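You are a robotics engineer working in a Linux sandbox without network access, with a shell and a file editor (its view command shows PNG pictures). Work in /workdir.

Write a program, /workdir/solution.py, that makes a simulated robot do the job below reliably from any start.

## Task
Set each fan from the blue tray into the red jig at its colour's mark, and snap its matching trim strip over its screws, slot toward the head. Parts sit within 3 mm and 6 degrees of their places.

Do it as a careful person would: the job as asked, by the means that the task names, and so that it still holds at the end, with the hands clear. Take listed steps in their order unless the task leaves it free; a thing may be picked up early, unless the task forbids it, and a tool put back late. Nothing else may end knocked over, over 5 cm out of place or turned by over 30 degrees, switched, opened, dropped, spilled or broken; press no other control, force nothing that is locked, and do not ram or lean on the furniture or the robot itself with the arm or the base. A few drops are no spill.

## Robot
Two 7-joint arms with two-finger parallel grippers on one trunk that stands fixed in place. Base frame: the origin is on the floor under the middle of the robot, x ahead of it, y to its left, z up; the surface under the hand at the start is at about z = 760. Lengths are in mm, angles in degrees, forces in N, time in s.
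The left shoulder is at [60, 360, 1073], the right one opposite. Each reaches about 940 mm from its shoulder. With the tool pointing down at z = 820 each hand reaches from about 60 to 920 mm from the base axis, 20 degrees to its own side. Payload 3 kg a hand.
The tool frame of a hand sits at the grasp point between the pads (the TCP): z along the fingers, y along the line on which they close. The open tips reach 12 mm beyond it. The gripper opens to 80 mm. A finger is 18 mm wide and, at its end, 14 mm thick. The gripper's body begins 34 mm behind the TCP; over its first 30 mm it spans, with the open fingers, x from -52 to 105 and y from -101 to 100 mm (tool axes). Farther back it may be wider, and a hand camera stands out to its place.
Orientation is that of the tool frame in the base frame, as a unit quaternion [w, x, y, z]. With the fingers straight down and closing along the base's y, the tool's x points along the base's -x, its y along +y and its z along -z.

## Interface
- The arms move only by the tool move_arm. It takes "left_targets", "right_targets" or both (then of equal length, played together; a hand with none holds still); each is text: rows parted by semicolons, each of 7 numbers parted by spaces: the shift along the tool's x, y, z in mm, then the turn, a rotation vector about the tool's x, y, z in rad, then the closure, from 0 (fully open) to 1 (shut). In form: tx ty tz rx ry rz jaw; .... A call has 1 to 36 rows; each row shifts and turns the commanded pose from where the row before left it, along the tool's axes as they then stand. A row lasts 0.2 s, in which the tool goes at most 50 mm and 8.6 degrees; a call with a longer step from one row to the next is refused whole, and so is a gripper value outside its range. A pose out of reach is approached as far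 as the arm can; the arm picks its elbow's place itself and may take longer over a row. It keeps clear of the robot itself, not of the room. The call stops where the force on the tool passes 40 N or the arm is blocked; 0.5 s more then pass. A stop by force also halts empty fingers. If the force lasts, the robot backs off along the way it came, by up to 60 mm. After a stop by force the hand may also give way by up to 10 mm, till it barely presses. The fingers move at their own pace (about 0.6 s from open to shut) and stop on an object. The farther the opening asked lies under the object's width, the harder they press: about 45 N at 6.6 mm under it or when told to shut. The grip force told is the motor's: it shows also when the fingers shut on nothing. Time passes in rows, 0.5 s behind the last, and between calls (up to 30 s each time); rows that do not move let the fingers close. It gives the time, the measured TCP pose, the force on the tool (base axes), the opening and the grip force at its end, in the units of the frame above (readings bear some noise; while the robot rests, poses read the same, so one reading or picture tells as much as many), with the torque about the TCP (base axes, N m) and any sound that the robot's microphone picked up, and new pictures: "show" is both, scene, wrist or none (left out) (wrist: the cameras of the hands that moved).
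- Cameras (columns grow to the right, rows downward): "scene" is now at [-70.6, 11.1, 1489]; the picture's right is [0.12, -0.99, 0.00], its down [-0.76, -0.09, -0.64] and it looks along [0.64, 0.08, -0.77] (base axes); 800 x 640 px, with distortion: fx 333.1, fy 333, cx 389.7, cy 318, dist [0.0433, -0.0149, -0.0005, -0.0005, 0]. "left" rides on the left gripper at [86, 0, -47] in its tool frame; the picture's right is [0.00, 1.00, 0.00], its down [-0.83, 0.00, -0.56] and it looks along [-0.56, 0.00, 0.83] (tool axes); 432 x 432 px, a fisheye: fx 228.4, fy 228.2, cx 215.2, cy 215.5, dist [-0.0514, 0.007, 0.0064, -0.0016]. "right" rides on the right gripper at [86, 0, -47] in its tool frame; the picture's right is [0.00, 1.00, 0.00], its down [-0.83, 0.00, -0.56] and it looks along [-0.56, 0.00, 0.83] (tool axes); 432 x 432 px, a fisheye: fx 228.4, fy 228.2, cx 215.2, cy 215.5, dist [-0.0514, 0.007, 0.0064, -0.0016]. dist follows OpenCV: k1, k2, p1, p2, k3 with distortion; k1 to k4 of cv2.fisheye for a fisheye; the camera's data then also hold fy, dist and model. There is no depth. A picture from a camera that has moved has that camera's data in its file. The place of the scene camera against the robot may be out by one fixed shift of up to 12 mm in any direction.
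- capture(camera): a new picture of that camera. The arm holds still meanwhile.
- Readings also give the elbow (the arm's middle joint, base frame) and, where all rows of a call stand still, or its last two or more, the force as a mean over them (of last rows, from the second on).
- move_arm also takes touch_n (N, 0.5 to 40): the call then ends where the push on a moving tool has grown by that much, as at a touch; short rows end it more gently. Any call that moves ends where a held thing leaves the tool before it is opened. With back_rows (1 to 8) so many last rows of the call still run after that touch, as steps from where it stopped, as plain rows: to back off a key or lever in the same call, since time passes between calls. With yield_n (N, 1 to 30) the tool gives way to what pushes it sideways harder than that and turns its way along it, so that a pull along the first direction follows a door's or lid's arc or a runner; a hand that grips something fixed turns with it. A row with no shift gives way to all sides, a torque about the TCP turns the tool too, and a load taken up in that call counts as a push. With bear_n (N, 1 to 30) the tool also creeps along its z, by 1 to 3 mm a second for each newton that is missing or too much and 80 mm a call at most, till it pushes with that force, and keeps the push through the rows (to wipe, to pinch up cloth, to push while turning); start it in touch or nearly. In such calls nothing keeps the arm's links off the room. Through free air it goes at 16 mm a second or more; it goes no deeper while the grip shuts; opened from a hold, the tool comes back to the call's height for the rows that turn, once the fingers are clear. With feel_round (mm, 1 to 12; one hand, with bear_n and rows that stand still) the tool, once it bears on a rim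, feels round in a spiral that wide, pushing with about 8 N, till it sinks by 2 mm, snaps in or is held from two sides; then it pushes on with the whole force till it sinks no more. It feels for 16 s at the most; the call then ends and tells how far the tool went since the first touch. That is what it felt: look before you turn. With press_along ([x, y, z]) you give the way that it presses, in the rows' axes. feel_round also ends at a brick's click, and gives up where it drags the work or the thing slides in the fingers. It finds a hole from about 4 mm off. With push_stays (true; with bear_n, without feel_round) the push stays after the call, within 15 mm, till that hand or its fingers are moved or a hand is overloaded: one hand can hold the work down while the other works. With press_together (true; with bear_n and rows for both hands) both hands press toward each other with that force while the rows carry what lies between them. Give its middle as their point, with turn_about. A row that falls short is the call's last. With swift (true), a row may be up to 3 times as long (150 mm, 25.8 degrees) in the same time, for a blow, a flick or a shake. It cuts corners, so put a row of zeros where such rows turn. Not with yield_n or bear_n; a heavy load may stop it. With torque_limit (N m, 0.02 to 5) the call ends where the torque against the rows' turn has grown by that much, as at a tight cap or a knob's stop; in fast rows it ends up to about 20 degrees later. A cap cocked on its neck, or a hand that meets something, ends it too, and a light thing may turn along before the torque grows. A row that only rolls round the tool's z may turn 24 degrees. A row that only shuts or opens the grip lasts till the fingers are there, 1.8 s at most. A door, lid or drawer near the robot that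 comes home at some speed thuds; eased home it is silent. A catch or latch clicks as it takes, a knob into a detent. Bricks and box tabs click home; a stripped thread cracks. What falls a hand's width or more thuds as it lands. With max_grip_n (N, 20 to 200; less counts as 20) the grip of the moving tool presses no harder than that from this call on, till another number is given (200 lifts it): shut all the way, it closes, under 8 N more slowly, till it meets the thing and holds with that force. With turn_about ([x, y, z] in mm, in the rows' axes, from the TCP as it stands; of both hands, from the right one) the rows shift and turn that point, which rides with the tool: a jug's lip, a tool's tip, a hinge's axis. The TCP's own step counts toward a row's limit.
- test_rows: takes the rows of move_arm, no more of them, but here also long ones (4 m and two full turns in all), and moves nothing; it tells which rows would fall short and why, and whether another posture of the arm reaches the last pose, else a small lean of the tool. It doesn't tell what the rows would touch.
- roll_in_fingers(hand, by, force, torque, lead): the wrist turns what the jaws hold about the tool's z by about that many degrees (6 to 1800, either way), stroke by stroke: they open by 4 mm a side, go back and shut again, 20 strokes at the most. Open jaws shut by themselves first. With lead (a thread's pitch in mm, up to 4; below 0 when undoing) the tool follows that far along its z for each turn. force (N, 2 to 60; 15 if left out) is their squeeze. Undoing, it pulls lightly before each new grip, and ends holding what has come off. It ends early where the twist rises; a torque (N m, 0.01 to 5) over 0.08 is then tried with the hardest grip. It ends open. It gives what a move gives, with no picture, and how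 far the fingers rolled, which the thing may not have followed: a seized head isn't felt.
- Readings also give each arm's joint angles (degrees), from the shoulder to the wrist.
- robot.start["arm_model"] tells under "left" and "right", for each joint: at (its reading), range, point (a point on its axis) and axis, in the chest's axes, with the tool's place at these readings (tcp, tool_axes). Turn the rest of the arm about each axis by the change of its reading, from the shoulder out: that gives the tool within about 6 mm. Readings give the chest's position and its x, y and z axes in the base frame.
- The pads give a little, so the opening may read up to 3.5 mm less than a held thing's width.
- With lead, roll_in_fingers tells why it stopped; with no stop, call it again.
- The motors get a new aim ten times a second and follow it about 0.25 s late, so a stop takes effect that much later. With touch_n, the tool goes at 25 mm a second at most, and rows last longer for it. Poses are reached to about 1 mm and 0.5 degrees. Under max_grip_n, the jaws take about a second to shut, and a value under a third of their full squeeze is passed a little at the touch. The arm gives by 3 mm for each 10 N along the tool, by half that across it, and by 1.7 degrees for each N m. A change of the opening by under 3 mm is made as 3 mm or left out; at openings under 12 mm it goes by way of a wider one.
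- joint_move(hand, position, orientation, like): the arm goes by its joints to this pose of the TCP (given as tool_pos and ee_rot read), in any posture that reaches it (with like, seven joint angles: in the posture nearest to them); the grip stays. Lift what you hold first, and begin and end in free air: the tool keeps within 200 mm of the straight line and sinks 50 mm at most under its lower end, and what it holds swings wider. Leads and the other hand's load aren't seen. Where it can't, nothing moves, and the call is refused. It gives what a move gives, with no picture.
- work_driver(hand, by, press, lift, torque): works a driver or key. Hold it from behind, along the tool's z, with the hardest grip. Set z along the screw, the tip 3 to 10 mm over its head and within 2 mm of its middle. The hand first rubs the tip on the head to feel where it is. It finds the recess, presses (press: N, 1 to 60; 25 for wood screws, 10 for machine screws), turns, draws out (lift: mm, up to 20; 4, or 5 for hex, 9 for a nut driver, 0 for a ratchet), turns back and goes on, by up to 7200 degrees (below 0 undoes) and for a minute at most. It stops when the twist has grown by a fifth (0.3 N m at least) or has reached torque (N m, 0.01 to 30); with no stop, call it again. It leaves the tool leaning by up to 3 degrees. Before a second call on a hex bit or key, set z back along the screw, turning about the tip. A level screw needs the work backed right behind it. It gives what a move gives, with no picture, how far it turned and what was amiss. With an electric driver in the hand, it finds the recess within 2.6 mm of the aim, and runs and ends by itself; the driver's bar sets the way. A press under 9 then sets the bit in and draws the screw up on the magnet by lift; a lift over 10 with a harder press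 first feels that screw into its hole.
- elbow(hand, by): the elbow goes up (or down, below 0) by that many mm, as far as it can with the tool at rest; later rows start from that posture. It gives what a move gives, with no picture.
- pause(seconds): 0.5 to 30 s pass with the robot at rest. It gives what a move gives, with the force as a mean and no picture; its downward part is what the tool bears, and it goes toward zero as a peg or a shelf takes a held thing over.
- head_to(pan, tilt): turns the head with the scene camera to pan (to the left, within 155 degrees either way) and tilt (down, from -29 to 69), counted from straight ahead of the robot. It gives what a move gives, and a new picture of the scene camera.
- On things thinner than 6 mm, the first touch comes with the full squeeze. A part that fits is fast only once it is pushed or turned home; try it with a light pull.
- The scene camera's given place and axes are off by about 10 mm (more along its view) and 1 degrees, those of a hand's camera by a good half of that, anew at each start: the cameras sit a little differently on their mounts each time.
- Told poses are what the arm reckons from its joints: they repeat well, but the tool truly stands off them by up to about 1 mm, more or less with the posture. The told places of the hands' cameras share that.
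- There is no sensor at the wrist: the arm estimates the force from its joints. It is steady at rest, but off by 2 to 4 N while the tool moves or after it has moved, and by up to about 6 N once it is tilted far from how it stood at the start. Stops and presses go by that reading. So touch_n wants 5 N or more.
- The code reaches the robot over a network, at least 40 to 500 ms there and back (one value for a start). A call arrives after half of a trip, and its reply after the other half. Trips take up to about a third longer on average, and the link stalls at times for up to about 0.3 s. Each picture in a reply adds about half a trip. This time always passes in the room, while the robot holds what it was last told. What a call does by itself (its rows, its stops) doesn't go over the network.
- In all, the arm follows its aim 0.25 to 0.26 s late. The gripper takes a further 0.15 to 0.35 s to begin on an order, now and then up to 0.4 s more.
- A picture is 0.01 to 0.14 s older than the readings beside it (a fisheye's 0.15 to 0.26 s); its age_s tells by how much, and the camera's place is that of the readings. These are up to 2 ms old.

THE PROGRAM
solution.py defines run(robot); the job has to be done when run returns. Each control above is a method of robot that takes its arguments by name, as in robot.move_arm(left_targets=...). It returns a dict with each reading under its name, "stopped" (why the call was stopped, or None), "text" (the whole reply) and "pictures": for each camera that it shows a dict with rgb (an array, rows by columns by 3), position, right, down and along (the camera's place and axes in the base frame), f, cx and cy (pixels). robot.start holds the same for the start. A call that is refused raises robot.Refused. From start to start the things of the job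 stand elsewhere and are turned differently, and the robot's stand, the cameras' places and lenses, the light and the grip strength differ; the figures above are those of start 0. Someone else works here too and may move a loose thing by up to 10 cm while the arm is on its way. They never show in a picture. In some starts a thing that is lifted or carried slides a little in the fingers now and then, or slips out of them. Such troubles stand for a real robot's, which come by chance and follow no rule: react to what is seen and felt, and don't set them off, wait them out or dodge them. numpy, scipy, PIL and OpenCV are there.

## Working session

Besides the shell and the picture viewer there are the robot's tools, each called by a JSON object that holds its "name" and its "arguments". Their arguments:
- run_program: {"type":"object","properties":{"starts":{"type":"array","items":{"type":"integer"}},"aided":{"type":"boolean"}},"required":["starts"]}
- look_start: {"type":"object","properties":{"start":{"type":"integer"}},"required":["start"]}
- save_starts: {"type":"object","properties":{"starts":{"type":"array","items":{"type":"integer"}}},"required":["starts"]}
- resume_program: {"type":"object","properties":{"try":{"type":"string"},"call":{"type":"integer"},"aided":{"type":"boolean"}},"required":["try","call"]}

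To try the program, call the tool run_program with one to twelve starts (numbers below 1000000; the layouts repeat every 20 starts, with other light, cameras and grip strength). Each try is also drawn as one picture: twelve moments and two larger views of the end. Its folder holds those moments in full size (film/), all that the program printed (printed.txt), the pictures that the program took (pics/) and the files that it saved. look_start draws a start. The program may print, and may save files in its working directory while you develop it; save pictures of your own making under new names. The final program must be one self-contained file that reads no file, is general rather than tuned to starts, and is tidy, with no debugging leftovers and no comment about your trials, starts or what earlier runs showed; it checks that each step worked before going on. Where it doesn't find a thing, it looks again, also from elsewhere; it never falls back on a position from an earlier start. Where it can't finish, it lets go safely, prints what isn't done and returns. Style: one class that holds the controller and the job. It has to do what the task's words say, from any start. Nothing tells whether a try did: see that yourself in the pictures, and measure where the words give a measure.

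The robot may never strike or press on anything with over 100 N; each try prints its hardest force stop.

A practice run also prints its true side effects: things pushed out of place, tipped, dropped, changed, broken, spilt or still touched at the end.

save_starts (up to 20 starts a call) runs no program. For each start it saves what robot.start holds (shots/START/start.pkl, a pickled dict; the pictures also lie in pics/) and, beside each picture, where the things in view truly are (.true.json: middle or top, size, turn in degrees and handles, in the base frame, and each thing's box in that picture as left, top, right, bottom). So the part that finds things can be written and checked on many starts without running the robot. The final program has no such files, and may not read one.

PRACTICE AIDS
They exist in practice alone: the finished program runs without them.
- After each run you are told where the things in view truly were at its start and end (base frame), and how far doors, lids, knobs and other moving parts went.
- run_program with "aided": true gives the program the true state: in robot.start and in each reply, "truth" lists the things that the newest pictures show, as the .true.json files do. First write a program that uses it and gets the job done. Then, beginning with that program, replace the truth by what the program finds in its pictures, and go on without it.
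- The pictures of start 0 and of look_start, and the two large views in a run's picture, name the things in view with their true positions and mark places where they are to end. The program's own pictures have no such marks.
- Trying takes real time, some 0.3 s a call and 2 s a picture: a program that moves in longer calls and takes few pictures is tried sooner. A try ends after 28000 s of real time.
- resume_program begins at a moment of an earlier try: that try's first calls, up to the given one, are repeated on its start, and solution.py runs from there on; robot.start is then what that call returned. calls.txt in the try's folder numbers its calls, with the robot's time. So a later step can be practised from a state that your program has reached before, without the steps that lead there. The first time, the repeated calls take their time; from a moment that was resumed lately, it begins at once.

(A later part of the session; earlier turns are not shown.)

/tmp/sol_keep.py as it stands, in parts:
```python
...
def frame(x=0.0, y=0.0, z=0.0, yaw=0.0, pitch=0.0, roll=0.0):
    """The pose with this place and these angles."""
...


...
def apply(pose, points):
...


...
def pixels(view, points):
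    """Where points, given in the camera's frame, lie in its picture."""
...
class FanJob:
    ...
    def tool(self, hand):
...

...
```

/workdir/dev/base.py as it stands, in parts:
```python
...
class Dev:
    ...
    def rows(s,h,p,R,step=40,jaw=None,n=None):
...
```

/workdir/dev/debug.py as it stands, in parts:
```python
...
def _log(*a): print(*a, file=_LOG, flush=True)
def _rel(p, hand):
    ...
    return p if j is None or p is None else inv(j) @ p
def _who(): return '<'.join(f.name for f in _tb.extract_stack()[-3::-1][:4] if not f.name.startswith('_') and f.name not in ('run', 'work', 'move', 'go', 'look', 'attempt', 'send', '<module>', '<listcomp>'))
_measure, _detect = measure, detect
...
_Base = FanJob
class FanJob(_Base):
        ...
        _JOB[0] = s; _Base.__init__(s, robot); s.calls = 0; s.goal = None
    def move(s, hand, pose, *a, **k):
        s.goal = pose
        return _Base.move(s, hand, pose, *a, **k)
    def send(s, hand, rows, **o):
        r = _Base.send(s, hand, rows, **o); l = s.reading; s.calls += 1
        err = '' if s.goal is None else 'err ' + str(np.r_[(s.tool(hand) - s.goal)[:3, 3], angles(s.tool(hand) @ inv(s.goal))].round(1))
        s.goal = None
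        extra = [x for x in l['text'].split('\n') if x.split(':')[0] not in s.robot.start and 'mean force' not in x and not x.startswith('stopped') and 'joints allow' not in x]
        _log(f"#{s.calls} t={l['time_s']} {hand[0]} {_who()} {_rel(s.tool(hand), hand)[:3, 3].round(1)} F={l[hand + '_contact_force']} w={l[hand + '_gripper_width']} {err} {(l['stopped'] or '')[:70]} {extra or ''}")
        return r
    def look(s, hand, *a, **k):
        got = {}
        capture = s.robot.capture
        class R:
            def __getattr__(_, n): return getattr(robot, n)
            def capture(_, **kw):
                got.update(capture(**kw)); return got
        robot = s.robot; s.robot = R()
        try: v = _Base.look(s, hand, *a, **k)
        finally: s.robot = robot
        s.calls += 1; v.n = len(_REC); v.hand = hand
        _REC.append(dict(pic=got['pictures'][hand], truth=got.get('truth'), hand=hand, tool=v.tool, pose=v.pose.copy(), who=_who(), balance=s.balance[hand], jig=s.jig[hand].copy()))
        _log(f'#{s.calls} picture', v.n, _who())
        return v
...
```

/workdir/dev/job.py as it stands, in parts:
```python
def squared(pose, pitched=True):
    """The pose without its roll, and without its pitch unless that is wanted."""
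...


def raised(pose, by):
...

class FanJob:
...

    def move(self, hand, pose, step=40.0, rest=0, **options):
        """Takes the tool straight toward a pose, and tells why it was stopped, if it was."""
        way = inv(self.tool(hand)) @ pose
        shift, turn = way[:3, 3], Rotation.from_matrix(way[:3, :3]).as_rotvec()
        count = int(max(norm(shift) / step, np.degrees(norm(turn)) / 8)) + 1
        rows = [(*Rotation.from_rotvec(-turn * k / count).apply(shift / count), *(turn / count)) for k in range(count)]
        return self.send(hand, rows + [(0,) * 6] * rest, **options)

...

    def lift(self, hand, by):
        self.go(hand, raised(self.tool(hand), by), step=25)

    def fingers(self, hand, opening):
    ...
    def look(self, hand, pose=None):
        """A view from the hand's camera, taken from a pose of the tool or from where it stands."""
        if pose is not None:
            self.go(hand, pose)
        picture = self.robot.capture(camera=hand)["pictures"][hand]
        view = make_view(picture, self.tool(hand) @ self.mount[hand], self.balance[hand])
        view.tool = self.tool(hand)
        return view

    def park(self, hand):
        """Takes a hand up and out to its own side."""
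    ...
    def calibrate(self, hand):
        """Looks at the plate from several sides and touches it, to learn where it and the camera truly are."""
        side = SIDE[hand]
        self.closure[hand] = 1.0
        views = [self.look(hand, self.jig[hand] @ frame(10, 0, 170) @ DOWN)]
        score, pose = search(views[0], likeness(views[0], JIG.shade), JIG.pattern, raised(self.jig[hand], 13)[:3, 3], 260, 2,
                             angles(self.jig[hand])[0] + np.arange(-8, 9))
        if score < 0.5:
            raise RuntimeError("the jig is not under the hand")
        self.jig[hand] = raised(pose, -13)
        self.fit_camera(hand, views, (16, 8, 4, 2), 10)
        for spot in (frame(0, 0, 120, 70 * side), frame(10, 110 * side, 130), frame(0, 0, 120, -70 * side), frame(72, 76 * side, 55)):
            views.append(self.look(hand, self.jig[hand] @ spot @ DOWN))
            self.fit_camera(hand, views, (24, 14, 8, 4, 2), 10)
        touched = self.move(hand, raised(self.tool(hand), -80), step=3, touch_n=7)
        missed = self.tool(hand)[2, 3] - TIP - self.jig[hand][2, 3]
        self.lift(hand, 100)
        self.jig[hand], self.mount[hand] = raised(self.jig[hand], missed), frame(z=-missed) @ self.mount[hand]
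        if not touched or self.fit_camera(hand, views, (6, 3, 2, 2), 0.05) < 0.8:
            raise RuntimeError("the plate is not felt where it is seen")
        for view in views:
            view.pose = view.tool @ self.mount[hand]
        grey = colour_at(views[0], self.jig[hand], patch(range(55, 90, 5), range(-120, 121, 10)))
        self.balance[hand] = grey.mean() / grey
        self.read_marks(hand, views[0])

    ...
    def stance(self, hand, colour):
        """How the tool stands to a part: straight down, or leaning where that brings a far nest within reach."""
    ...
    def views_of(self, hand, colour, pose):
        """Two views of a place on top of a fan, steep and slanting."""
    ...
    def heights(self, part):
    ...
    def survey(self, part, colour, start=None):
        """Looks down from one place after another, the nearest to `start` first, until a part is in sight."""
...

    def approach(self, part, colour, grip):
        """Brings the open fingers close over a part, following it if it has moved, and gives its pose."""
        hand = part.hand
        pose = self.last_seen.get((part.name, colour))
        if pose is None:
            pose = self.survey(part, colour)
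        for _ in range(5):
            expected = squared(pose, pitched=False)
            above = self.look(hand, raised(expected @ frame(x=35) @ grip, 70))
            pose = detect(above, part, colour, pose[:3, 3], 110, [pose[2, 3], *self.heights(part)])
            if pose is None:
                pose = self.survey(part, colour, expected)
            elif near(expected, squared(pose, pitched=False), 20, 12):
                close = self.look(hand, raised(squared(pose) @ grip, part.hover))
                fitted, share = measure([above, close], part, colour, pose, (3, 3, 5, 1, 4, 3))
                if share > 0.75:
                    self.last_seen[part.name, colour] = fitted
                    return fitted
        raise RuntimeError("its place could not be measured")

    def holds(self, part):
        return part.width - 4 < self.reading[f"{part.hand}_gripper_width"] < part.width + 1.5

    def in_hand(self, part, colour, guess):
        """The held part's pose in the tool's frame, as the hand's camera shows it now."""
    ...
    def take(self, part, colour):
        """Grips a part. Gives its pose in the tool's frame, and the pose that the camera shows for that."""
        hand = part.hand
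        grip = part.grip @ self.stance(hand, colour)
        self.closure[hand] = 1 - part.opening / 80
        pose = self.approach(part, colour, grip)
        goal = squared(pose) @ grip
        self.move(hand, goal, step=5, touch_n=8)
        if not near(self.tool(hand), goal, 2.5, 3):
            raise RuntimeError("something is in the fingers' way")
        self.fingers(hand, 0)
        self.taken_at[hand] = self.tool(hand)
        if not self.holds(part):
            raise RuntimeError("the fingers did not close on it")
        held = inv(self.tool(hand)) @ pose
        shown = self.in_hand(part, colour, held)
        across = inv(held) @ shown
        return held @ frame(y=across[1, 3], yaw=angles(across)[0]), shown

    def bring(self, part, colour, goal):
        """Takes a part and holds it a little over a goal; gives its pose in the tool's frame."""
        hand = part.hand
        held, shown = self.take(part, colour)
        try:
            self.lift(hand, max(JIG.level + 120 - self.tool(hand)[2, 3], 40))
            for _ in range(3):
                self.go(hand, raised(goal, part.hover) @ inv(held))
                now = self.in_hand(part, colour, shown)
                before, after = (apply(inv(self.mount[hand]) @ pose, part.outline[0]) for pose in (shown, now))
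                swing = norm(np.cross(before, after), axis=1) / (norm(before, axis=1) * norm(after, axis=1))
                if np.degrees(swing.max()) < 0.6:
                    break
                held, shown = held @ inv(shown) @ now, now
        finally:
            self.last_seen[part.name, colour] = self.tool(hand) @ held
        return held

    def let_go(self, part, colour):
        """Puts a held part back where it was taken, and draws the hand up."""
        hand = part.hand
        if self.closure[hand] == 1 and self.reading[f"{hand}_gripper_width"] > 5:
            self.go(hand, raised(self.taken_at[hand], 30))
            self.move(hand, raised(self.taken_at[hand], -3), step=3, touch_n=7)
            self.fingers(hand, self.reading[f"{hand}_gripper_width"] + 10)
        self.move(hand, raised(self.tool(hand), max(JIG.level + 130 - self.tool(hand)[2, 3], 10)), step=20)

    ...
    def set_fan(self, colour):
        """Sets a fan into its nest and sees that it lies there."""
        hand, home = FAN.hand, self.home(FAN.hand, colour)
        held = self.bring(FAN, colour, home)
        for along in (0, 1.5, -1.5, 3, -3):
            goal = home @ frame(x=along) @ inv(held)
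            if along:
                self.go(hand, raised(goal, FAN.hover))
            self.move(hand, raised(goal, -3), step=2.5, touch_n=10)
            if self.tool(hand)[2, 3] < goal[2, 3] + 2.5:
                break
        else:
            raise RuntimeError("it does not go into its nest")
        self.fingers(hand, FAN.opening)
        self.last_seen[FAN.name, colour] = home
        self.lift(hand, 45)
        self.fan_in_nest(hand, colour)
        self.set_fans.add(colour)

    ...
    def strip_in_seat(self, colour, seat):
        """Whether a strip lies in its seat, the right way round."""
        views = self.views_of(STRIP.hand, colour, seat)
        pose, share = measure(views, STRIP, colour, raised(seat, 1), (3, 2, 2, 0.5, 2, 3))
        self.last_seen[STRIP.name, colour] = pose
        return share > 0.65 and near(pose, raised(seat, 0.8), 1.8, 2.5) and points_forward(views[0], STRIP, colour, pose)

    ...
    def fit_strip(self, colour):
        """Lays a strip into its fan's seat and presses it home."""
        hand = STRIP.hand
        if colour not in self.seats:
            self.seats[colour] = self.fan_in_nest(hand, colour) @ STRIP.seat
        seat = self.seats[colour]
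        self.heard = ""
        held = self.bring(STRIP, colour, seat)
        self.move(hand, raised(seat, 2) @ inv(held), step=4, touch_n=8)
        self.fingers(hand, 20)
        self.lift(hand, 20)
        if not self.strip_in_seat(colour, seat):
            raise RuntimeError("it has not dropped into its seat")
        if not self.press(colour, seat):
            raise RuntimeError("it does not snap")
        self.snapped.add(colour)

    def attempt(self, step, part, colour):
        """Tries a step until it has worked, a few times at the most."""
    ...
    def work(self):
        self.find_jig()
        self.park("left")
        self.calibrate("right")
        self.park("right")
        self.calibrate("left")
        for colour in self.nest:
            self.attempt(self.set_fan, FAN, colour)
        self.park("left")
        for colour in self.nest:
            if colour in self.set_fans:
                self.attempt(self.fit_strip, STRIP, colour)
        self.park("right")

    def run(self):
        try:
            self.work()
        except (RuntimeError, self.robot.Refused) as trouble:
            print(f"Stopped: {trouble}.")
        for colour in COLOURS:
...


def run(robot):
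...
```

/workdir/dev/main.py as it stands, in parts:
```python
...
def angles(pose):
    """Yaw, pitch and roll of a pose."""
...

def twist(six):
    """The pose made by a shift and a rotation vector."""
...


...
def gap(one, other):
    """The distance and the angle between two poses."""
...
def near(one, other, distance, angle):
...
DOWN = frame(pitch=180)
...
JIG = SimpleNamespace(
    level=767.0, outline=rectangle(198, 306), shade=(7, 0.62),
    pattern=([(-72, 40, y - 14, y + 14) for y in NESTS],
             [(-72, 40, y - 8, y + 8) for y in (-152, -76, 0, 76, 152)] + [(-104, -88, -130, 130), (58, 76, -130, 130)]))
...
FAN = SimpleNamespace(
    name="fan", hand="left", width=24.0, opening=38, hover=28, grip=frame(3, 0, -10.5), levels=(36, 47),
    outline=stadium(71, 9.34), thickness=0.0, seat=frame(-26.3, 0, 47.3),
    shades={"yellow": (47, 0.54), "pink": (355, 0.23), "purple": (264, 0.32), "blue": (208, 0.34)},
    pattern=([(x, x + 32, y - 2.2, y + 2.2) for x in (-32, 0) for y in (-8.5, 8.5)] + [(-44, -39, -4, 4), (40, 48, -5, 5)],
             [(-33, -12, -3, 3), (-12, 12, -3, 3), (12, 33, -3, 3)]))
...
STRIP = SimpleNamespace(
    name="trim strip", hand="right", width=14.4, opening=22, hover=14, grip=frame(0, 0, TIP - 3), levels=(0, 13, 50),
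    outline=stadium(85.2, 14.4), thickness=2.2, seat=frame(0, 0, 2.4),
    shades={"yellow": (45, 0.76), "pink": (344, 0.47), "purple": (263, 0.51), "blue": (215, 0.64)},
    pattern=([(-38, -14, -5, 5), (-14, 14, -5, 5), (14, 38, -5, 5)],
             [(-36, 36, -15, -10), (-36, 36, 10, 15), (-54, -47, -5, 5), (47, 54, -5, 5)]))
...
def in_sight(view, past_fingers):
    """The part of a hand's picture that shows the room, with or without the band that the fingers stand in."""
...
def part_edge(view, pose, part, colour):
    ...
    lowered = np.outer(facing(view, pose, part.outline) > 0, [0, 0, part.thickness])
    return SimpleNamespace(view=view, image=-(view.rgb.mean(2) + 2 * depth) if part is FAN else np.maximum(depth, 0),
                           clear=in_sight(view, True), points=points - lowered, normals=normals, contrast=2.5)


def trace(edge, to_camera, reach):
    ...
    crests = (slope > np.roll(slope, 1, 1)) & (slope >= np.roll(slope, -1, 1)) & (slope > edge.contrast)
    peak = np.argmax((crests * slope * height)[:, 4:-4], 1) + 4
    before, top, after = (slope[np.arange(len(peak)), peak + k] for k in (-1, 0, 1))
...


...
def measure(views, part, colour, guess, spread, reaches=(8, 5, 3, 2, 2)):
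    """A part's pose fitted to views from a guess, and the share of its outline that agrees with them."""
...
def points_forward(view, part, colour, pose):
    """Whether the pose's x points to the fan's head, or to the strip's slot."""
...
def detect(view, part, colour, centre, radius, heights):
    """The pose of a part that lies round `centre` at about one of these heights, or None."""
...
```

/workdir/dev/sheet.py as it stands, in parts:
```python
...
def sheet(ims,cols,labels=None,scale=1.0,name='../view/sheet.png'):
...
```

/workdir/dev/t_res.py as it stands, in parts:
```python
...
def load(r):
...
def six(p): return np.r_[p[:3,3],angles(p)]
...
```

```bash
cd /workdir/runs/010_start21 && cat log.txt | cut -c1-400
```

```text
move (500, -150, 950) 35 [-0.8  0.  -0.3]
['stopped', 'text', 'taken', 'truth', 'pictures'] taken
   -1.9 [-0.53  0.02 -0.26] [0.   0.04 0.01]
   -1.9 [-0.42 -0.45 -0.14] [-0.01  0.03  0.06]
   -1.9 [-0.33 -0.66 -0.15] [-0.03  0.04  0.09]
   -1.9 [-0.33 -0.66 -0.15] [-0.03  0.04  0.1 ]
   -1.9 [-0.33 -0.66 -0.05] [-0.03  0.04  0.1 ]
   -1.9 [-0.33 -0.66 -0.05] [-0.03  0.04  0.1 ]
   -1.9 [-0.33 -0.66 -0.05] [-0.03  0.04  0.09]
move (535, -150, 900) 35 [ 0.4 -0.1 -0.2]
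   -4.3 [ 0.32 -0.06 -0.25] [0.   0.1  0.03]
   -4.3 [ 0.38 -0.06  0.17] [-0.01  0.02  0.06]
   -4.3 [ 0.3  -0.19  0.19] [-0.03  0.    0.06]
   -4.3 [ 0.29 -0.19  0.09] [-0.03  0.01  0.06]
   -4.3 [ 0.29 -0.19  0.08] [-0.03  0.01  0.06]
   -4.3 [ 0.19 -0.19  0.08] [-0.03  0.01  0.06]
   -4.3 [ 0.19 -0.19  0.08] [-0.03  0.01  0.06]
move (500, -150, 867) 35 [-0.3 -0.1 -0.1]
   -6.7 [ 0.34 -0.04  0.23] [-0.13 -0.42  0.06]
   -6.7 [ 0.3  -0.04  0.27] [-0.13 -0.38  0.05]
   -6.7 [0.39 0.06 0.25] [-0.13 -0.37  0.05]
   -6.7 [0.39 0.06 0.24] [-0.13 -0.36  0.05]
   -6.7 [0.39 0.06 0.24] [-0.13 -0.36  0.05]
   -6.7 [0.39 0.07 0.24] [-0.12 -0.36  0.06]
   -6.7 [0.39 0.07 0.25] [-0.12 -0.37  0.06]
move (500, -150, 900) 35 [1.1 0.2 0.8]
   -9.0 [0.9  0.   0.71] [0.42 0.13 0.08]
   -9.0 [ 0.97 -0.03  0.56] [0.41 0.16 0.07]
   -9.0 [ 1.07 -0.03  0.56] [0.41 0.16 0.07]
   -9.0 [ 0.97 -0.03  0.56] [0.41 0.16 0.07]
   -9.0 [ 0.97 -0.03  0.46] [0.41 0.16 0.07]
   -9.0 [ 0.97 -0.03  0.46] [0.41 0.16 0.07]
   -9.0 [ 0.97 -0.03  0.45] [0.41 0.17 0.07]
move (535, -150, 900) 10 [ 0.   0.  -0.6]
   -11.8 [-0.24 -0.15 -0.65] [-0.07  0.17  0.06]
   -11.8 [-0.31 -0.14 -0.6 ] [-0.07  0.13  0.07]
   -11.8 [-0.3  -0.04 -0.48] [-0.07  0.12  0.07]
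   -11.8 [-0.29 -0.04 -0.47] [-0.07  0.11  0.07]
   -11.8 [-0.29 -0.15 -0.47] [-0.07  0.11  0.07]
   -11.8 [-0.29 -0.15 -0.47] [-0.07  0.11  0.07]
   -11.8 [-0.29 -0.14 -0.47] [-0.07  0.11  0.07]
move (500, -150, 867) 10 [ 0.1 -0.1  0.4]
   -14.8 [ 0.27 -0.27  0.1 ] [-0.14 -0.33  0.04]
   -14.8 [ 0.15 -0.27  0.07] [-0.14 -0.31  0.04]
   -14.8 [ 0.14 -0.27  0.05] [-0.14 -0.3   0.04]
   -14.8 [ 0.23 -0.28  0.04] [-0.15 -0.29  0.04]
   -14.8 [ 0.23 -0.27  0.04] [-0.14 -0.29  0.04]
   -14.8 [ 0.24 -0.27  0.05] [-0.14 -0.3   0.04]
   -14.8 [ 0.24 -0.27  0.05] [-0.14 -0.3   0.04]
move (500, -20, 900) 35 [-1.2 -0.1 -0.6]
   -17.6 [-0.84  0.21 -0.21] [ 0.24 -0.19 -0.2 ]
   -17.6 [-0.75 -0.05 -0.42] [ 0.24 -0.19 -0.14]
   -17.6 [-0.75 -0.14 -0.42] [ 0.24 -0.19 -0.13]
   -17.6 [-0.74 -0.14 -0.41] [ 0.23 -0.19 -0.12]
   -17.6 [-0.74 -0.24 -0.41] [ 0.23 -0.19 -0.11]
   -17.6 [-0.73 -0.24 -0.3 ] [ 0.23 -0.2  -0.11]
   -17.6 [-0.73 -0.14 -0.3 ] [ 0.23 -0.2  -0.11]
move (500, -150, 880) 35 [-0.2 -0.6  0.4]
   -20.4 [ 0.15 -0.57  0.53] [-0.23  0.18  0.08]
   -20.4 [ 0.14 -0.12  0.52] [-0.24  0.19  0.03]
   -20.4 [ 0.22 -0.17  0.38] [-0.25  0.21 -0.  ]
   -20.4 [ 0.22 -0.07  0.37] [-0.25  0.22 -0.01]
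   -20.4 [ 0.22 -0.06  0.37] [-0.25  0.22 -0.  ]
   -20.4 [ 0.22 -0.06  0.37] [-0.25  0.22 -0.  ]
   -20.4 [ 0.22 -0.07  0.37] [-0.25  0.22 -0.  ]
```

```bash
cd /workdir/dev && cp /tmp/sol_keep.py ../solution.py; cat sheet.py; cat > t_nest.py <<'E'
from t_res import *
V=load('009_start23')
def boxes(v,B,k=2,crop=None):
    im=cv2.resize((255*(np.clip(v.rgb,0,255)/255)**.6).astype(np.uint8),None,fx=k,fy=k,interpolation=cv2.INTER_CUBIC)
    for pose,(x0,x1,y0,y1,z0,z1) in B:
        C=np.array([[x,y,z] for x in (x0,x1) for y in (y0,y1) for z in (z0,z1)])
        for a in range(8):
            for b in (1,2,4):
                if a&b==0 and (a|b)&1:
                    P=np.linspace(C[a],C[a|b],8);uv=pixels(v,apply(inv(v.pose)@pose,P))
                    cv2.polylines(im,[np.round(((uv+.5)*k-.5)*4).astype(np.int32)],False,(0,255,0),1,cv2.LINE_AA,2)
    return im if crop is None else im[crop[1]*k:crop[3]*k,crop[0]*k:crop[2]*k]
if __name__=='__main__':
    J=V[8].jig
    for v in V[:5]: v.pose=v.tool@inv(V[40].tool)@V[40].pose
    J=V[40].jig
    N=[(-78,-72.5,-18,18,0,30),(-72.5,-50,12.5,17,0,28),(-72.5,-50,-17,-12.5,0,28),(15,38,12.5,17,0,28),(15,38,-17,-12.5,0,28),(-78,42,-18,18,0,9.7)]
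    B=[(J@frame(y=-38),b) for b in N]
    sheet([boxes(V[i],B)[:600] for i in (1,2,3,4)],2)
E
python t_nest.py
```

```text
import sys,pickle,numpy as np,cv2
from PIL import Image
def sheet(ims,cols,labels=None,scale=1.0,name='../view/sheet.png'):
    ims=[cv2.resize(np.clip(i,0,255).astype(np.uint8) if i.ndim==3 else np.dstack([np.clip(i,0,255).astype(np.uint8)]*3),None,fx=scale,fy=scale,interpolation=cv2.INTER_AREA if scale<1 else cv2.INTER_CUBIC) for i in ims]
    h=max(i.shape[0] for i in ims);w=max(i.shape[1] for i in ims)
    rows=(len(ims)+cols-1)//cols
    out=np.zeros((rows*h,cols*w,3),np.uint8)
    for k,i in enumerate(ims):
        i=i.copy()
        if labels: cv2.putText(i,str(labels[k]),(3,14),0,0.45,(0,255,0),1)
        out[k//cols*h:k//cols*h+i.shape[0],k%cols*w:k%cols*w+i.shape[1]]=i
    Image.fromarray(out).save(name)
```

View /workdir/view/sheet.png

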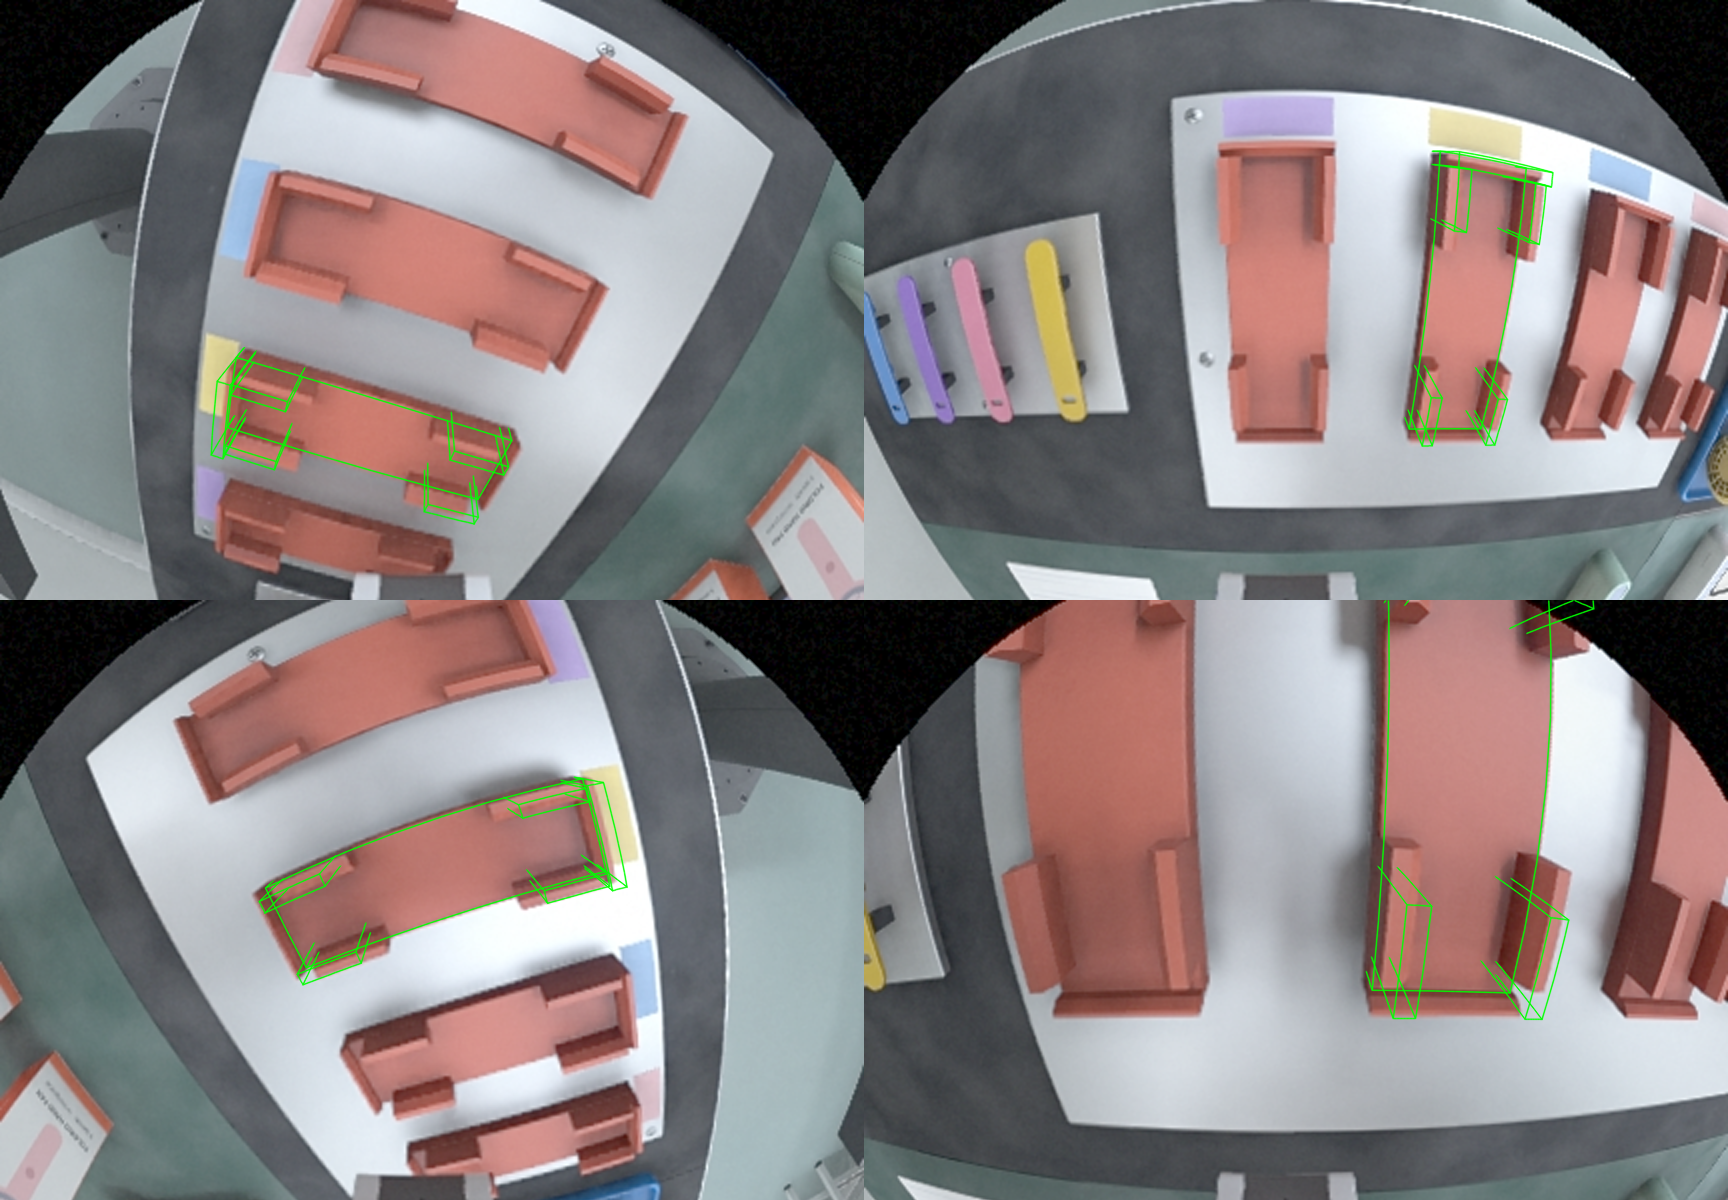

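```bash
cd /workdir/dev && cp main.py main_v1.py && cp job.py job_v1.py && python - <<'E'
s=open('main.py').read()
s=s.replace('''    return SimpleNamespace(view=view, image=-(view.rgb.mean(2) + 2 * depth) if part is FAN else np.maximum(depth, 0),
                           clear=in_sight(view, True), points=points - lowered, normals=normals, contrast=2.5)''','''    image = -(view.rgb.mean(2) + 2 * depth) if part is FAN else 200 * np.maximum(depth, 0) / (view.rgb.max(2) + 40)
    return SimpleNamespace(view=view, image=image, clear=in_sight(view, True), points=points - lowered, normals=normals, contrast=2.5)''')
s=s.replace("(crests * slope * height)[","(crests * slope * height ** 2)[")
open('main.py','w').write(s)
E
cat > t_sat.py <<'E'
from t_res import *
import main, main_v1, re
res={}
for r in ('009_start2','009_start21','009_start23','009_start24','009_start25','009_start26','009_start27','009_start28'):
    V=load(r)
    for line in open(f'../runs/{r}/log.txt'):
        m=re.match(r'  measure (\S+) (\w+) (\w+) \[([\d, ]+)\] pose \[([^\]]+)\] vs guess \[([^\]]+)\] (\S+)',line)
        if not m: continue
        who,part,c,idx,p,d,share=m.groups();idx=eval('['+idx+']');p=np.array(p.split(),float);d=np.array(d.split(),float)
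        if part!='strip' or (r=='009_start26' and idx[0]>44) or (r=='009_start27' and idx[0]>64) or (r=='009_start24' and idx[0]>68): continue
        vs=[V[i] for i in idx];J=vs[0].jig
        guess=J@frame(*p)@inv(frame(*d))
        key=who.split('<')[0]+('_pick' if 'in_hand<take' in who else '')
        if key=='approach': cases=[((3,3,5,1,4,3),(8,5,3,2,2),'')]
        elif key.startswith('in_hand'): cases=[((4,1,4,.5,5,2),(4,3,2,2),'n'),((4,1,4,.5,5,2),(14,10,6,4,3,2,2),'w')]
        else: cases=[((3,2,2,.5,2,3),(8,5,3,2,2),'')]
        for sp,re_,t in cases:
          for name,M in (('old',main_v1),('new',main)):
            q,s=M.measure(vs,M.STRIP,c,guess,sp,re_)
            ref=guess if key!='approach' else J@frame(-8,-275+{'yellow':66,'pink':22,'purple':-22,'blue':-66}[c],13.3)
            res.setdefault((key+t,name),[]).append(np.r_[six(inv(ref)@q),s])
for k,v in sorted(res.items()):
    v=np.array(v);print(k,len(v),'mean',v.mean(0),'std',v.std(0),'minshare',v[:,-1].min().round(2))
E
python t_sat.py
```

```text
('approach', 'new') 29 mean [-0.15  0.22 -0.24 -0.11 -0.5   0.41  0.85] std [0.35 0.13 1.07 0.13 1.29 0.44 0.07] minshare 0.7
('approach', 'old') 29 mean [-0.2   0.31 -0.17 -0.12  0.07  0.31  0.97] std [0.35 0.12 0.44 0.09 0.32 0.46 0.04] minshare 0.89
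('in_hand_pickn', 'new') 58 mean [-0.46  0.56  0.99  0.06 -0.41 -0.05  0.77] std [0.75 0.36 0.88 0.32 0.41 0.15 0.08] minshare 0.6
('in_hand_pickn', 'old') 58 mean [ 0.42  0.59 -0.09  0.07 -0.4  -0.1   0.93] std [0.41 0.37 0.53 0.25 0.33 0.09 0.03] minshare 0.88
('in_hand_pickw', 'new') 58 mean [-0.56  0.55  0.22  0.05  0.97 -0.06  0.75] std [0.87 0.38 1.25 0.3  2.25 0.11 0.07] minshare 0.59
('in_hand_pickw', 'old') 58 mean [ 0.42  0.59 -0.09  0.07 -0.4  -0.1   0.93] std [0.41 0.37 0.53 0.25 0.33 0.09 0.03] minshare 0.88
('in_handn', 'new') 58 mean [-1.68 -0.11  1.23  0.14  1.07 -0.08  0.73] std [1.18 0.11 1.14 0.29 0.76 0.1  0.07] minshare 0.56
('in_handn', 'old') 58 mean [-0.08  0.   -0.15  0.07  0.3  -0.09  0.77] std [0.44 0.06 0.47 0.16 0.25 0.11 0.07] minshare 0.6
('in_handw', 'new') 58 mean [-1.6  -0.16  0.54  0.06  2.04 -0.06  0.71] std [1.17 0.1  1.31 0.32 2.33 0.09 0.06] minshare 0.61
('in_handw', 'old') 58 mean [-0.05 -0.   -0.29  0.07  0.48 -0.09  0.78] std [0.44 0.07 0.82 0.17 0.91 0.11 0.06] minshare 0.6
('strip_in_seat', 'new') 28 mean [ 0.02 -0.01  0.14 -0.    1.26  0.03  0.92] std [0.31 0.42 0.42 0.29 0.24 0.09 0.07] minshare 0.78
('strip_in_seat', 'old') 28 mean [ 0.2   0.1   0.56 -0.03  0.84  0.    0.97] std [0.33 0.47 0.49 0.36 0.3  0.09 0.04] minshare 0.82
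```

```bash
cd /workdir/dev && cp main_v1.py main.py && python - <<'E'
s=open('main.py').read()
s=s.replace("(crests * slope * height)[","(crests * slope * height ** 2)[")
s=s.replace('''def twist(six):''','''def numbers(pose):
    """The arguments that make `frame` give this pose."""
    return np.r_[pose[:3, 3], angles(pose)]


def twist(six):''')
open('main.py','w').write(s)
s=open('job.py').read()
a=s.index('    def move(self, hand, pose');b=s.index('    def lift(')
s=s[:a]+'''    def move(self, hand, *stations, step=35.0, **options):
        """Takes the tool straight from one pose to the next, and tells why it was stopped, if it was."""
        poses = [self.tool(hand)]
        for station in stations:
            begin, end = numbers(poses[-1] @ DOWN), numbers(station @ DOWN)
            count = int(max(norm((end - begin)[:3]) / step, np.abs(end - begin)[3:].sum() / 8)) + 1
            poses += [frame(*six) @ DOWN for six in np.linspace(begin, end, count + 1)[1:]] + [station]
        ways = [inv(one) @ other for one, other in zip(poses, poses[1:])]
        return self.send(hand, [(*way[:3, 3], *Rotation.from_matrix(way[:3, :3]).as_rotvec()) for way in ways], **options)

    def follow(self, hand, *stations, step=35.0):
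        """Takes the tool along a way that is expected to be free."""
        stopped = self.move(hand, *stations, step=step)
        if stopped:
            raise RuntimeError(stopped.split(";")[0])

    def go(self, hand, pose):
        """Takes the tool to a pose through free air, passing high over the parts where the way is long."""
        here, height = self.tool(hand), JIG.level + 120
        far = norm((here - pose)[:2, 3]) > 50 or gap(here, pose)[1] > 20
        self.follow(hand, *(raised(end, height - end[2, 3]) for end in (here, pose) if far and end[2, 3] < height - 10), pose)

    def lower(self, hand, pose, force=10):
        """Takes the tool gently to a pose where it may meet something, and tells whether it got there."""
        self.move(hand, pose, step=4, touch_n=force)
        return near(self.tool(hand), pose, 2.5, 3)

'''+s[b:]
s=s.replace("self.go(hand, raised(self.tool(hand), by), step=25)","self.follow(hand, raised(self.tool(hand), by), step=25)")
s=s.replace('''        picture = self.robot.capture(camera=hand)''','''        self.reading = self.robot.pause(seconds=0.5)
        picture = self.robot.capture(camera=hand)''')
s=s.replace("step=3, touch_n=7)\n        missed","step=1.5, touch_n=7)\n        missed")
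a=s.index('    def approach(');b=s.index('    def holds(')
s=s[:a]+'''    def grip_on(self, part, colour, pose):
        """The tool's pose for gripping a part, the way round that keeps the wrist off its stops."""
        way_round = frame(yaw=180 * (abs(angles(pose)[0]) > 100))
        return squared(pose) @ way_round @ part.grip @ self.stance(part.hand, colour)

    def approach(self, part, colour):
        """Brings the open fingers close over a part, following it if it has moved, and gives its pose."""
        hand = part.hand
        pose = self.last_seen.get((part.name, colour))
        if pose is None:
            pose = self.survey(part, colour)
        for _ in range(5):
            expected = squared(pose, pitched=False)
            spot = self.grip_on(part, colour, expected) @ frame(x=-35)
            above = self.look(hand, raised(spot, max(70, JIG.level + 85 - spot[2, 3])))
            pose = detect(above, part, colour, pose[:3, 3], 110, [pose[2, 3], *self.heights(part)])
            if pose is None:
                pose = self.survey(part, colour, expected)
            elif near(expected, squared(pose, pitched=False), 20, 12):
                close = raised(self.grip_on(part, colour, pose), part.hover)
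                self.follow(hand, raised(close, 50))
                self.lower(hand, close)
                fitted, share = measure([above, self.look(hand)], part, colour, pose, (3, 3, 5, 1, 4, 3))
                if share > 0.75:
                    self.last_seen[part.name, colour] = fitted
                    return fitted
                self.lift(hand, 50)
        raise RuntimeError("its place could not be measured")

'''+s[b:]
s=s.replace('''        grip = part.grip @ self.stance(hand, colour)
        self.closure[hand] = 1 - part.opening / 80
        pose = self.approach(part, colour, grip)
        goal = squared(pose) @ grip
        self.move(hand, goal, step=5, touch_n=8)
        if not near(self.tool(hand), goal, 2.5, 3):
''','''        self.closure[hand] = 1 - part.opening / 80
        pose = self.approach(part, colour)
        if not self.lower(hand, self.grip_on(part, colour, pose), 8):
''')
a=s.index('    def bring(');b=s.index('    def let_go(')
s=s[:a]+'''    def carry(self, part, held, goal):
        """Carries a held part to a pose, no higher than the things on the way ask for."""
        hand, jig = part.hand, self.jig[part.hand]
        here = self.tool(hand) @ held
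        ends = sorted((inv(jig) @ pose)[1, 3] for pose in (here, goal))
        crossing = any(ends[0] - 35 < self.nest[colour] < ends[1] + 35 for colour in self.set_fans)
        height = max(jig[2, 3] + part.carry[crossing], here[2, 3] + 10, goal[2, 3])
        self.follow(hand, *(raised(pose, height - pose[2, 3]) @ inv(held) for pose in (here, goal)), goal @ inv(held), step=25)

    def bring(self, part, colour, goal):
        """Takes a part and carries it to a pose. Gives its pose in the tool's frame, after any slide on the way."""
        hand = part.hand
        held, shown = self.take(part, colour)
        try:
            self.carry(part, held, goal)
            now = self.in_hand(part, colour, shown)
        finally:
            self.last_seen[part.name, colour] = self.tool(hand) @ held
        before, after = (apply(inv(self.mount[hand]) @ pose, part.outline[0]) for pose in (shown, now))
        swing = norm(np.cross(before, after), axis=1) / (norm(before, axis=1) * norm(after, axis=1))
        return held @ inv(shown) @ now if np.degrees(swing.max()) > 0.6 else held

'''+s[b:]
s=s.replace("held = self.bring(FAN, colour, home)","held = self.bring(FAN, colour, raised(home, FAN.hover))")
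s=s.replace('''            if along:
                self.go(hand, raised(goal, FAN.hover))
''','''            self.follow(hand, raised(goal, FAN.hover))
''')
s=s.replace('''        views = self.views_of(STRIP.hand, colour, seat)''','''        views = self.views_of(STRIP.hand, colour, seat)''')
s=s.replace('''        return share > 0.65 and near(pose, raised(seat, 0.8), 1.8, 2.5) and points_forward(views[0], STRIP, colour, pose)''',
'''        off = numbers(inv(seat) @ pose)
        return share > 0.6 and norm(off[:2]) < 2.5 and abs(off[3]) < 3 and points_forward(views[0], STRIP, colour, pose)''')
s=s.replace('''        if colour not in self.seats:
            self.seats[colour]''','''        if colour not in self.seats:
            self.closure[hand] = 1 - STRIP.opening / 80
            self.seats[colour]''')
s=s.replace('''        held = self.bring(STRIP, colour, seat)
        self.move(hand, raised(seat, 2) @ inv(held), step=4, touch_n=8)
''','''        beside = seat @ frame(y=-45, z=-14)
        held = self.bring(STRIP, colour, beside)
        self.last_seen[STRIP.name, colour] = seat
        self.follow(hand, raised(beside, 14 + STRIP.hover) @ inv(held), raised(seat, STRIP.hover) @ inv(held), step=20)
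        self.lower(hand, raised(seat, 2) @ inv(held), 8)
''')
a=s.index('        self.park("left")\n        self.calibrate("right")');b=s.index('    def run(self)')
s=s[:a]+'''        self.park("left")
        self.calibrate("right")
        self.park("right")
        self.calibrate("left")
        for colour in sorted(self.nest, key=self.nest.get, reverse=True):
            self.attempt(self.set_fan, FAN, colour)
            self.park("left")
            if colour in self.set_fans:
                self.attempt(self.fit_strip, STRIP, colour)
                self.park("right")

'''+s[b:]
open('job.py','w').write(s)
s=open('main.py').read()
s=s.replace("opening=38, hover=28,","opening=38, hover=28, carry=(112, 112),").replace("opening=22, hover=14,","opening=22, hover=14, carry=(36, 64),")
open('main.py','w').write(s)
s=open('debug.py').read()
s=s.replace('''    def move(s, hand, pose, *a, **k):
        s.goal = pose
        return _Base.move(s, hand, pose, *a, **k)
''','''    def move(s, hand, *poses, **k):
        s.goal = poses[-1]
        return _Base.move(s, hand, *poses, **k)
''')
s=s.replace("'look', 'attempt',","'look', 'follow', 'lower', 'attempt',")
s=s.replace("and 'mean force' not in x","and 'mean force' not in x and 'stops so far' not in x")
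s=s.replace("pic=got['pictures'][hand]","t=s.reading['time_s'], pic=got['pictures'][hand]")
open('debug.py','w').write(s)
E
cat > drops.py <<'E'

# ---- practice layer: lets parts go on the way, to exercise the recovery
_Logged = FanJob
class FanJob(_Logged):
    def __init__(s, robot):
        _Logged.__init__(s, robot)
        s.rng = np.random.default_rng(int(abs(robot.start['pictures']['left']['position'][0] * 1000 + robot.start['pictures']['scene']['f'] * 977)) + DROP_SEED)
        s.dropped = set(); s.armed = None
    def bring(s, part, colour, goal):
        s.now = (part.name, colour)
        return _Logged.bring(s, part, colour, goal)
    def carry(s, part, held, goal):
        if s.now not in s.dropped and s.rng.random() < DROP[part.name]: s.armed = s.now
        s.dropped.add(s.now)
        try: return _Logged.carry(s, part, held, goal)
        finally: s.armed = None
    def send(s, hand, rows, **o):
        if not s.armed: return _Logged.send(s, hand, rows, **o)
        what, s.armed = s.armed, None
        moving = [k for k, r in enumerate(rows) if np.hypot(r[0], r[1]) > 8] or [len(rows) - 1]
        k = int(s.rng.choice(moving)); rows = rows[:k + 2]
        text = "; ".join(" ".join(f"{x:.5f}" for x in (*row, 1.0 if i < k - 1 else 0.3)) for i, row in enumerate(rows))
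        s.reading = s.robot.move_arm(**{f"{hand}_targets": text})
        _log('DROP', what, 'at', _rel(s.tool(hand), hand)[:3, 3].round(0), 'next picture', len(_REC))
        s.fingers(hand, 0)
        return 'practice drop'
E
cat > build.sh <<'E'
#!/bin/sh
cd /workdir/dev; cat main.py job.py "$@" > ../solution.py; python -c "import ast;ast.parse(open('../solution.py').read())"
E
echo 'DROP = {"fan": 0.5, "trim strip": 0.5}; DROP_SEED = 0' > cfg.py
./build.sh debug.py; sed -n '/def set_fan/,$p' job.py
```

```text
    def set_fan(self, colour):
        """Sets a fan into its nest and sees that it lies there."""
        hand, home = FAN.hand, self.home(FAN.hand, colour)
        held = self.bring(FAN, colour, raised(home, FAN.hover))
        for along in (0, 1.5, -1.5, 3, -3):
            goal = home @ frame(x=along) @ inv(held)
            self.follow(hand, raised(goal, FAN.hover))
            self.move(hand, raised(goal, -3), step=2.5, touch_n=10)
            if self.tool(hand)[2, 3] < goal[2, 3] + 2.5:
                break
        else:
            raise RuntimeError("it does not go into its nest")
        self.fingers(hand, FAN.opening)
        self.last_seen[FAN.name, colour] = home
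        self.lift(hand, 45)
        self.fan_in_nest(hand, colour)
        self.set_fans.add(colour)

    def fan_in_nest(self, hand, colour):
        """The measured pose of a fan that lies home in its nest."""
        home = self.home(hand, colour)
        pose, share = measure(self.views_of(hand, colour, home), FAN, colour, home, (2, 2, 2, 0.3, 2, 1))
        if share < 0.6 or not near(pose, home, 2.5, 2):
            raise RuntimeError("the fan does not lie home in its nest")
        return home @ frame(*(inv(home) @ pose)[:2, 3], 0, angles(inv(home) @ pose)[0])

    def strip_in_seat(self, colour, seat):
        """Whether a strip lies in its seat, the right way round."""
        views = self.views_of(STRIP.hand, colour, seat)
        pose, share = measure(views, STRIP, colour, raised(seat, 1), (3, 2, 2, 0.5, 2, 3))
        self.last_seen[STRIP.name, colour] = pose
        off = numbers(inv(seat) @ pose)
        return share > 0.6 and norm(off[:2]) < 2.5 and abs(off[3]) < 3 and points_forward(views[0], STRIP, colour, pose)

    def press(self, colour, seat):
        """Presses a strip with the shut fingertips; tells whether it snapped."""
        hand = STRIP.hand
        self.fingers(hand, 0)
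        for along, force in ((-10, 28), (8, 32), (-28, 32)):
            spot = seat @ frame(along, 0, TIP) @ self.stance(hand, colour)
            self.go(hand, raised(spot, 10))
            self.move(hand, raised(spot, -force / 2), step=1.5, touch_n=force)
            self.lift(hand, 30)
            if "snap" in self.heard:
                return True
        return False

    def fit_strip(self, colour):
        """Lays a strip into its fan's seat and presses it home."""
        hand = STRIP.hand
        if colour not in self.seats:
            self.closure[hand] = 1 - STRIP.opening / 80
            self.seats[colour] = self.fan_in_nest(hand, colour) @ STRIP.seat
        seat = self.seats[colour]
        self.heard = ""
        beside = seat @ frame(y=-45, z=-14)
        held = self.bring(STRIP, colour, beside)
        self.last_seen[STRIP.name, colour] = seat
        self.follow(hand, raised(beside, 14 + STRIP.hover) @ inv(held), raised(seat, STRIP.hover) @ inv(held), step=20)
        self.lower(hand, raised(seat, 2) @ inv(held), 8)
        self.fingers(hand, 20)
        self.lift(hand, 20)
        if not self.strip_in_seat(colour, seat):
            raise RuntimeError("it has not dropped into its seat")
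        if not self.press(colour, seat):
            raise RuntimeError("it does not snap")
        self.snapped.add(colour)

    def attempt(self, step, part, colour):
        """Tries a step until it has worked, a few times at the most."""
        for _ in range(5):
            try:
                return step(colour)
            except RuntimeError as trouble:
                print(f"The {colour} {part.name}: {trouble}.")
                self.let_go(part, colour)

    def work(self):
        self.find_jig()
        self.park("left")
        self.calibrate("right")
        self.park("right")
        self.calibrate("left")
        for colour in sorted(self.nest, key=self.nest.get, reverse=True):
            self.attempt(self.set_fan, FAN, colour)
            self.park("left")
            if colour in self.set_fans:
                self.attempt(self.fit_strip, STRIP, colour)
                self.park("right")

    def run(self):
        try:
            self.work()
        except (RuntimeError, self.robot.Refused) as trouble:
            print(f"Stopped: {trouble}.")
        for colour in COLOURS:
            if colour not in self.snapped:
                print(f"Not done: the {colour} fan", "has no strip snapped on." if colour in self.set_fans else "is not in the jig.")


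def run(robot):
    FanJob(robot).run()
```

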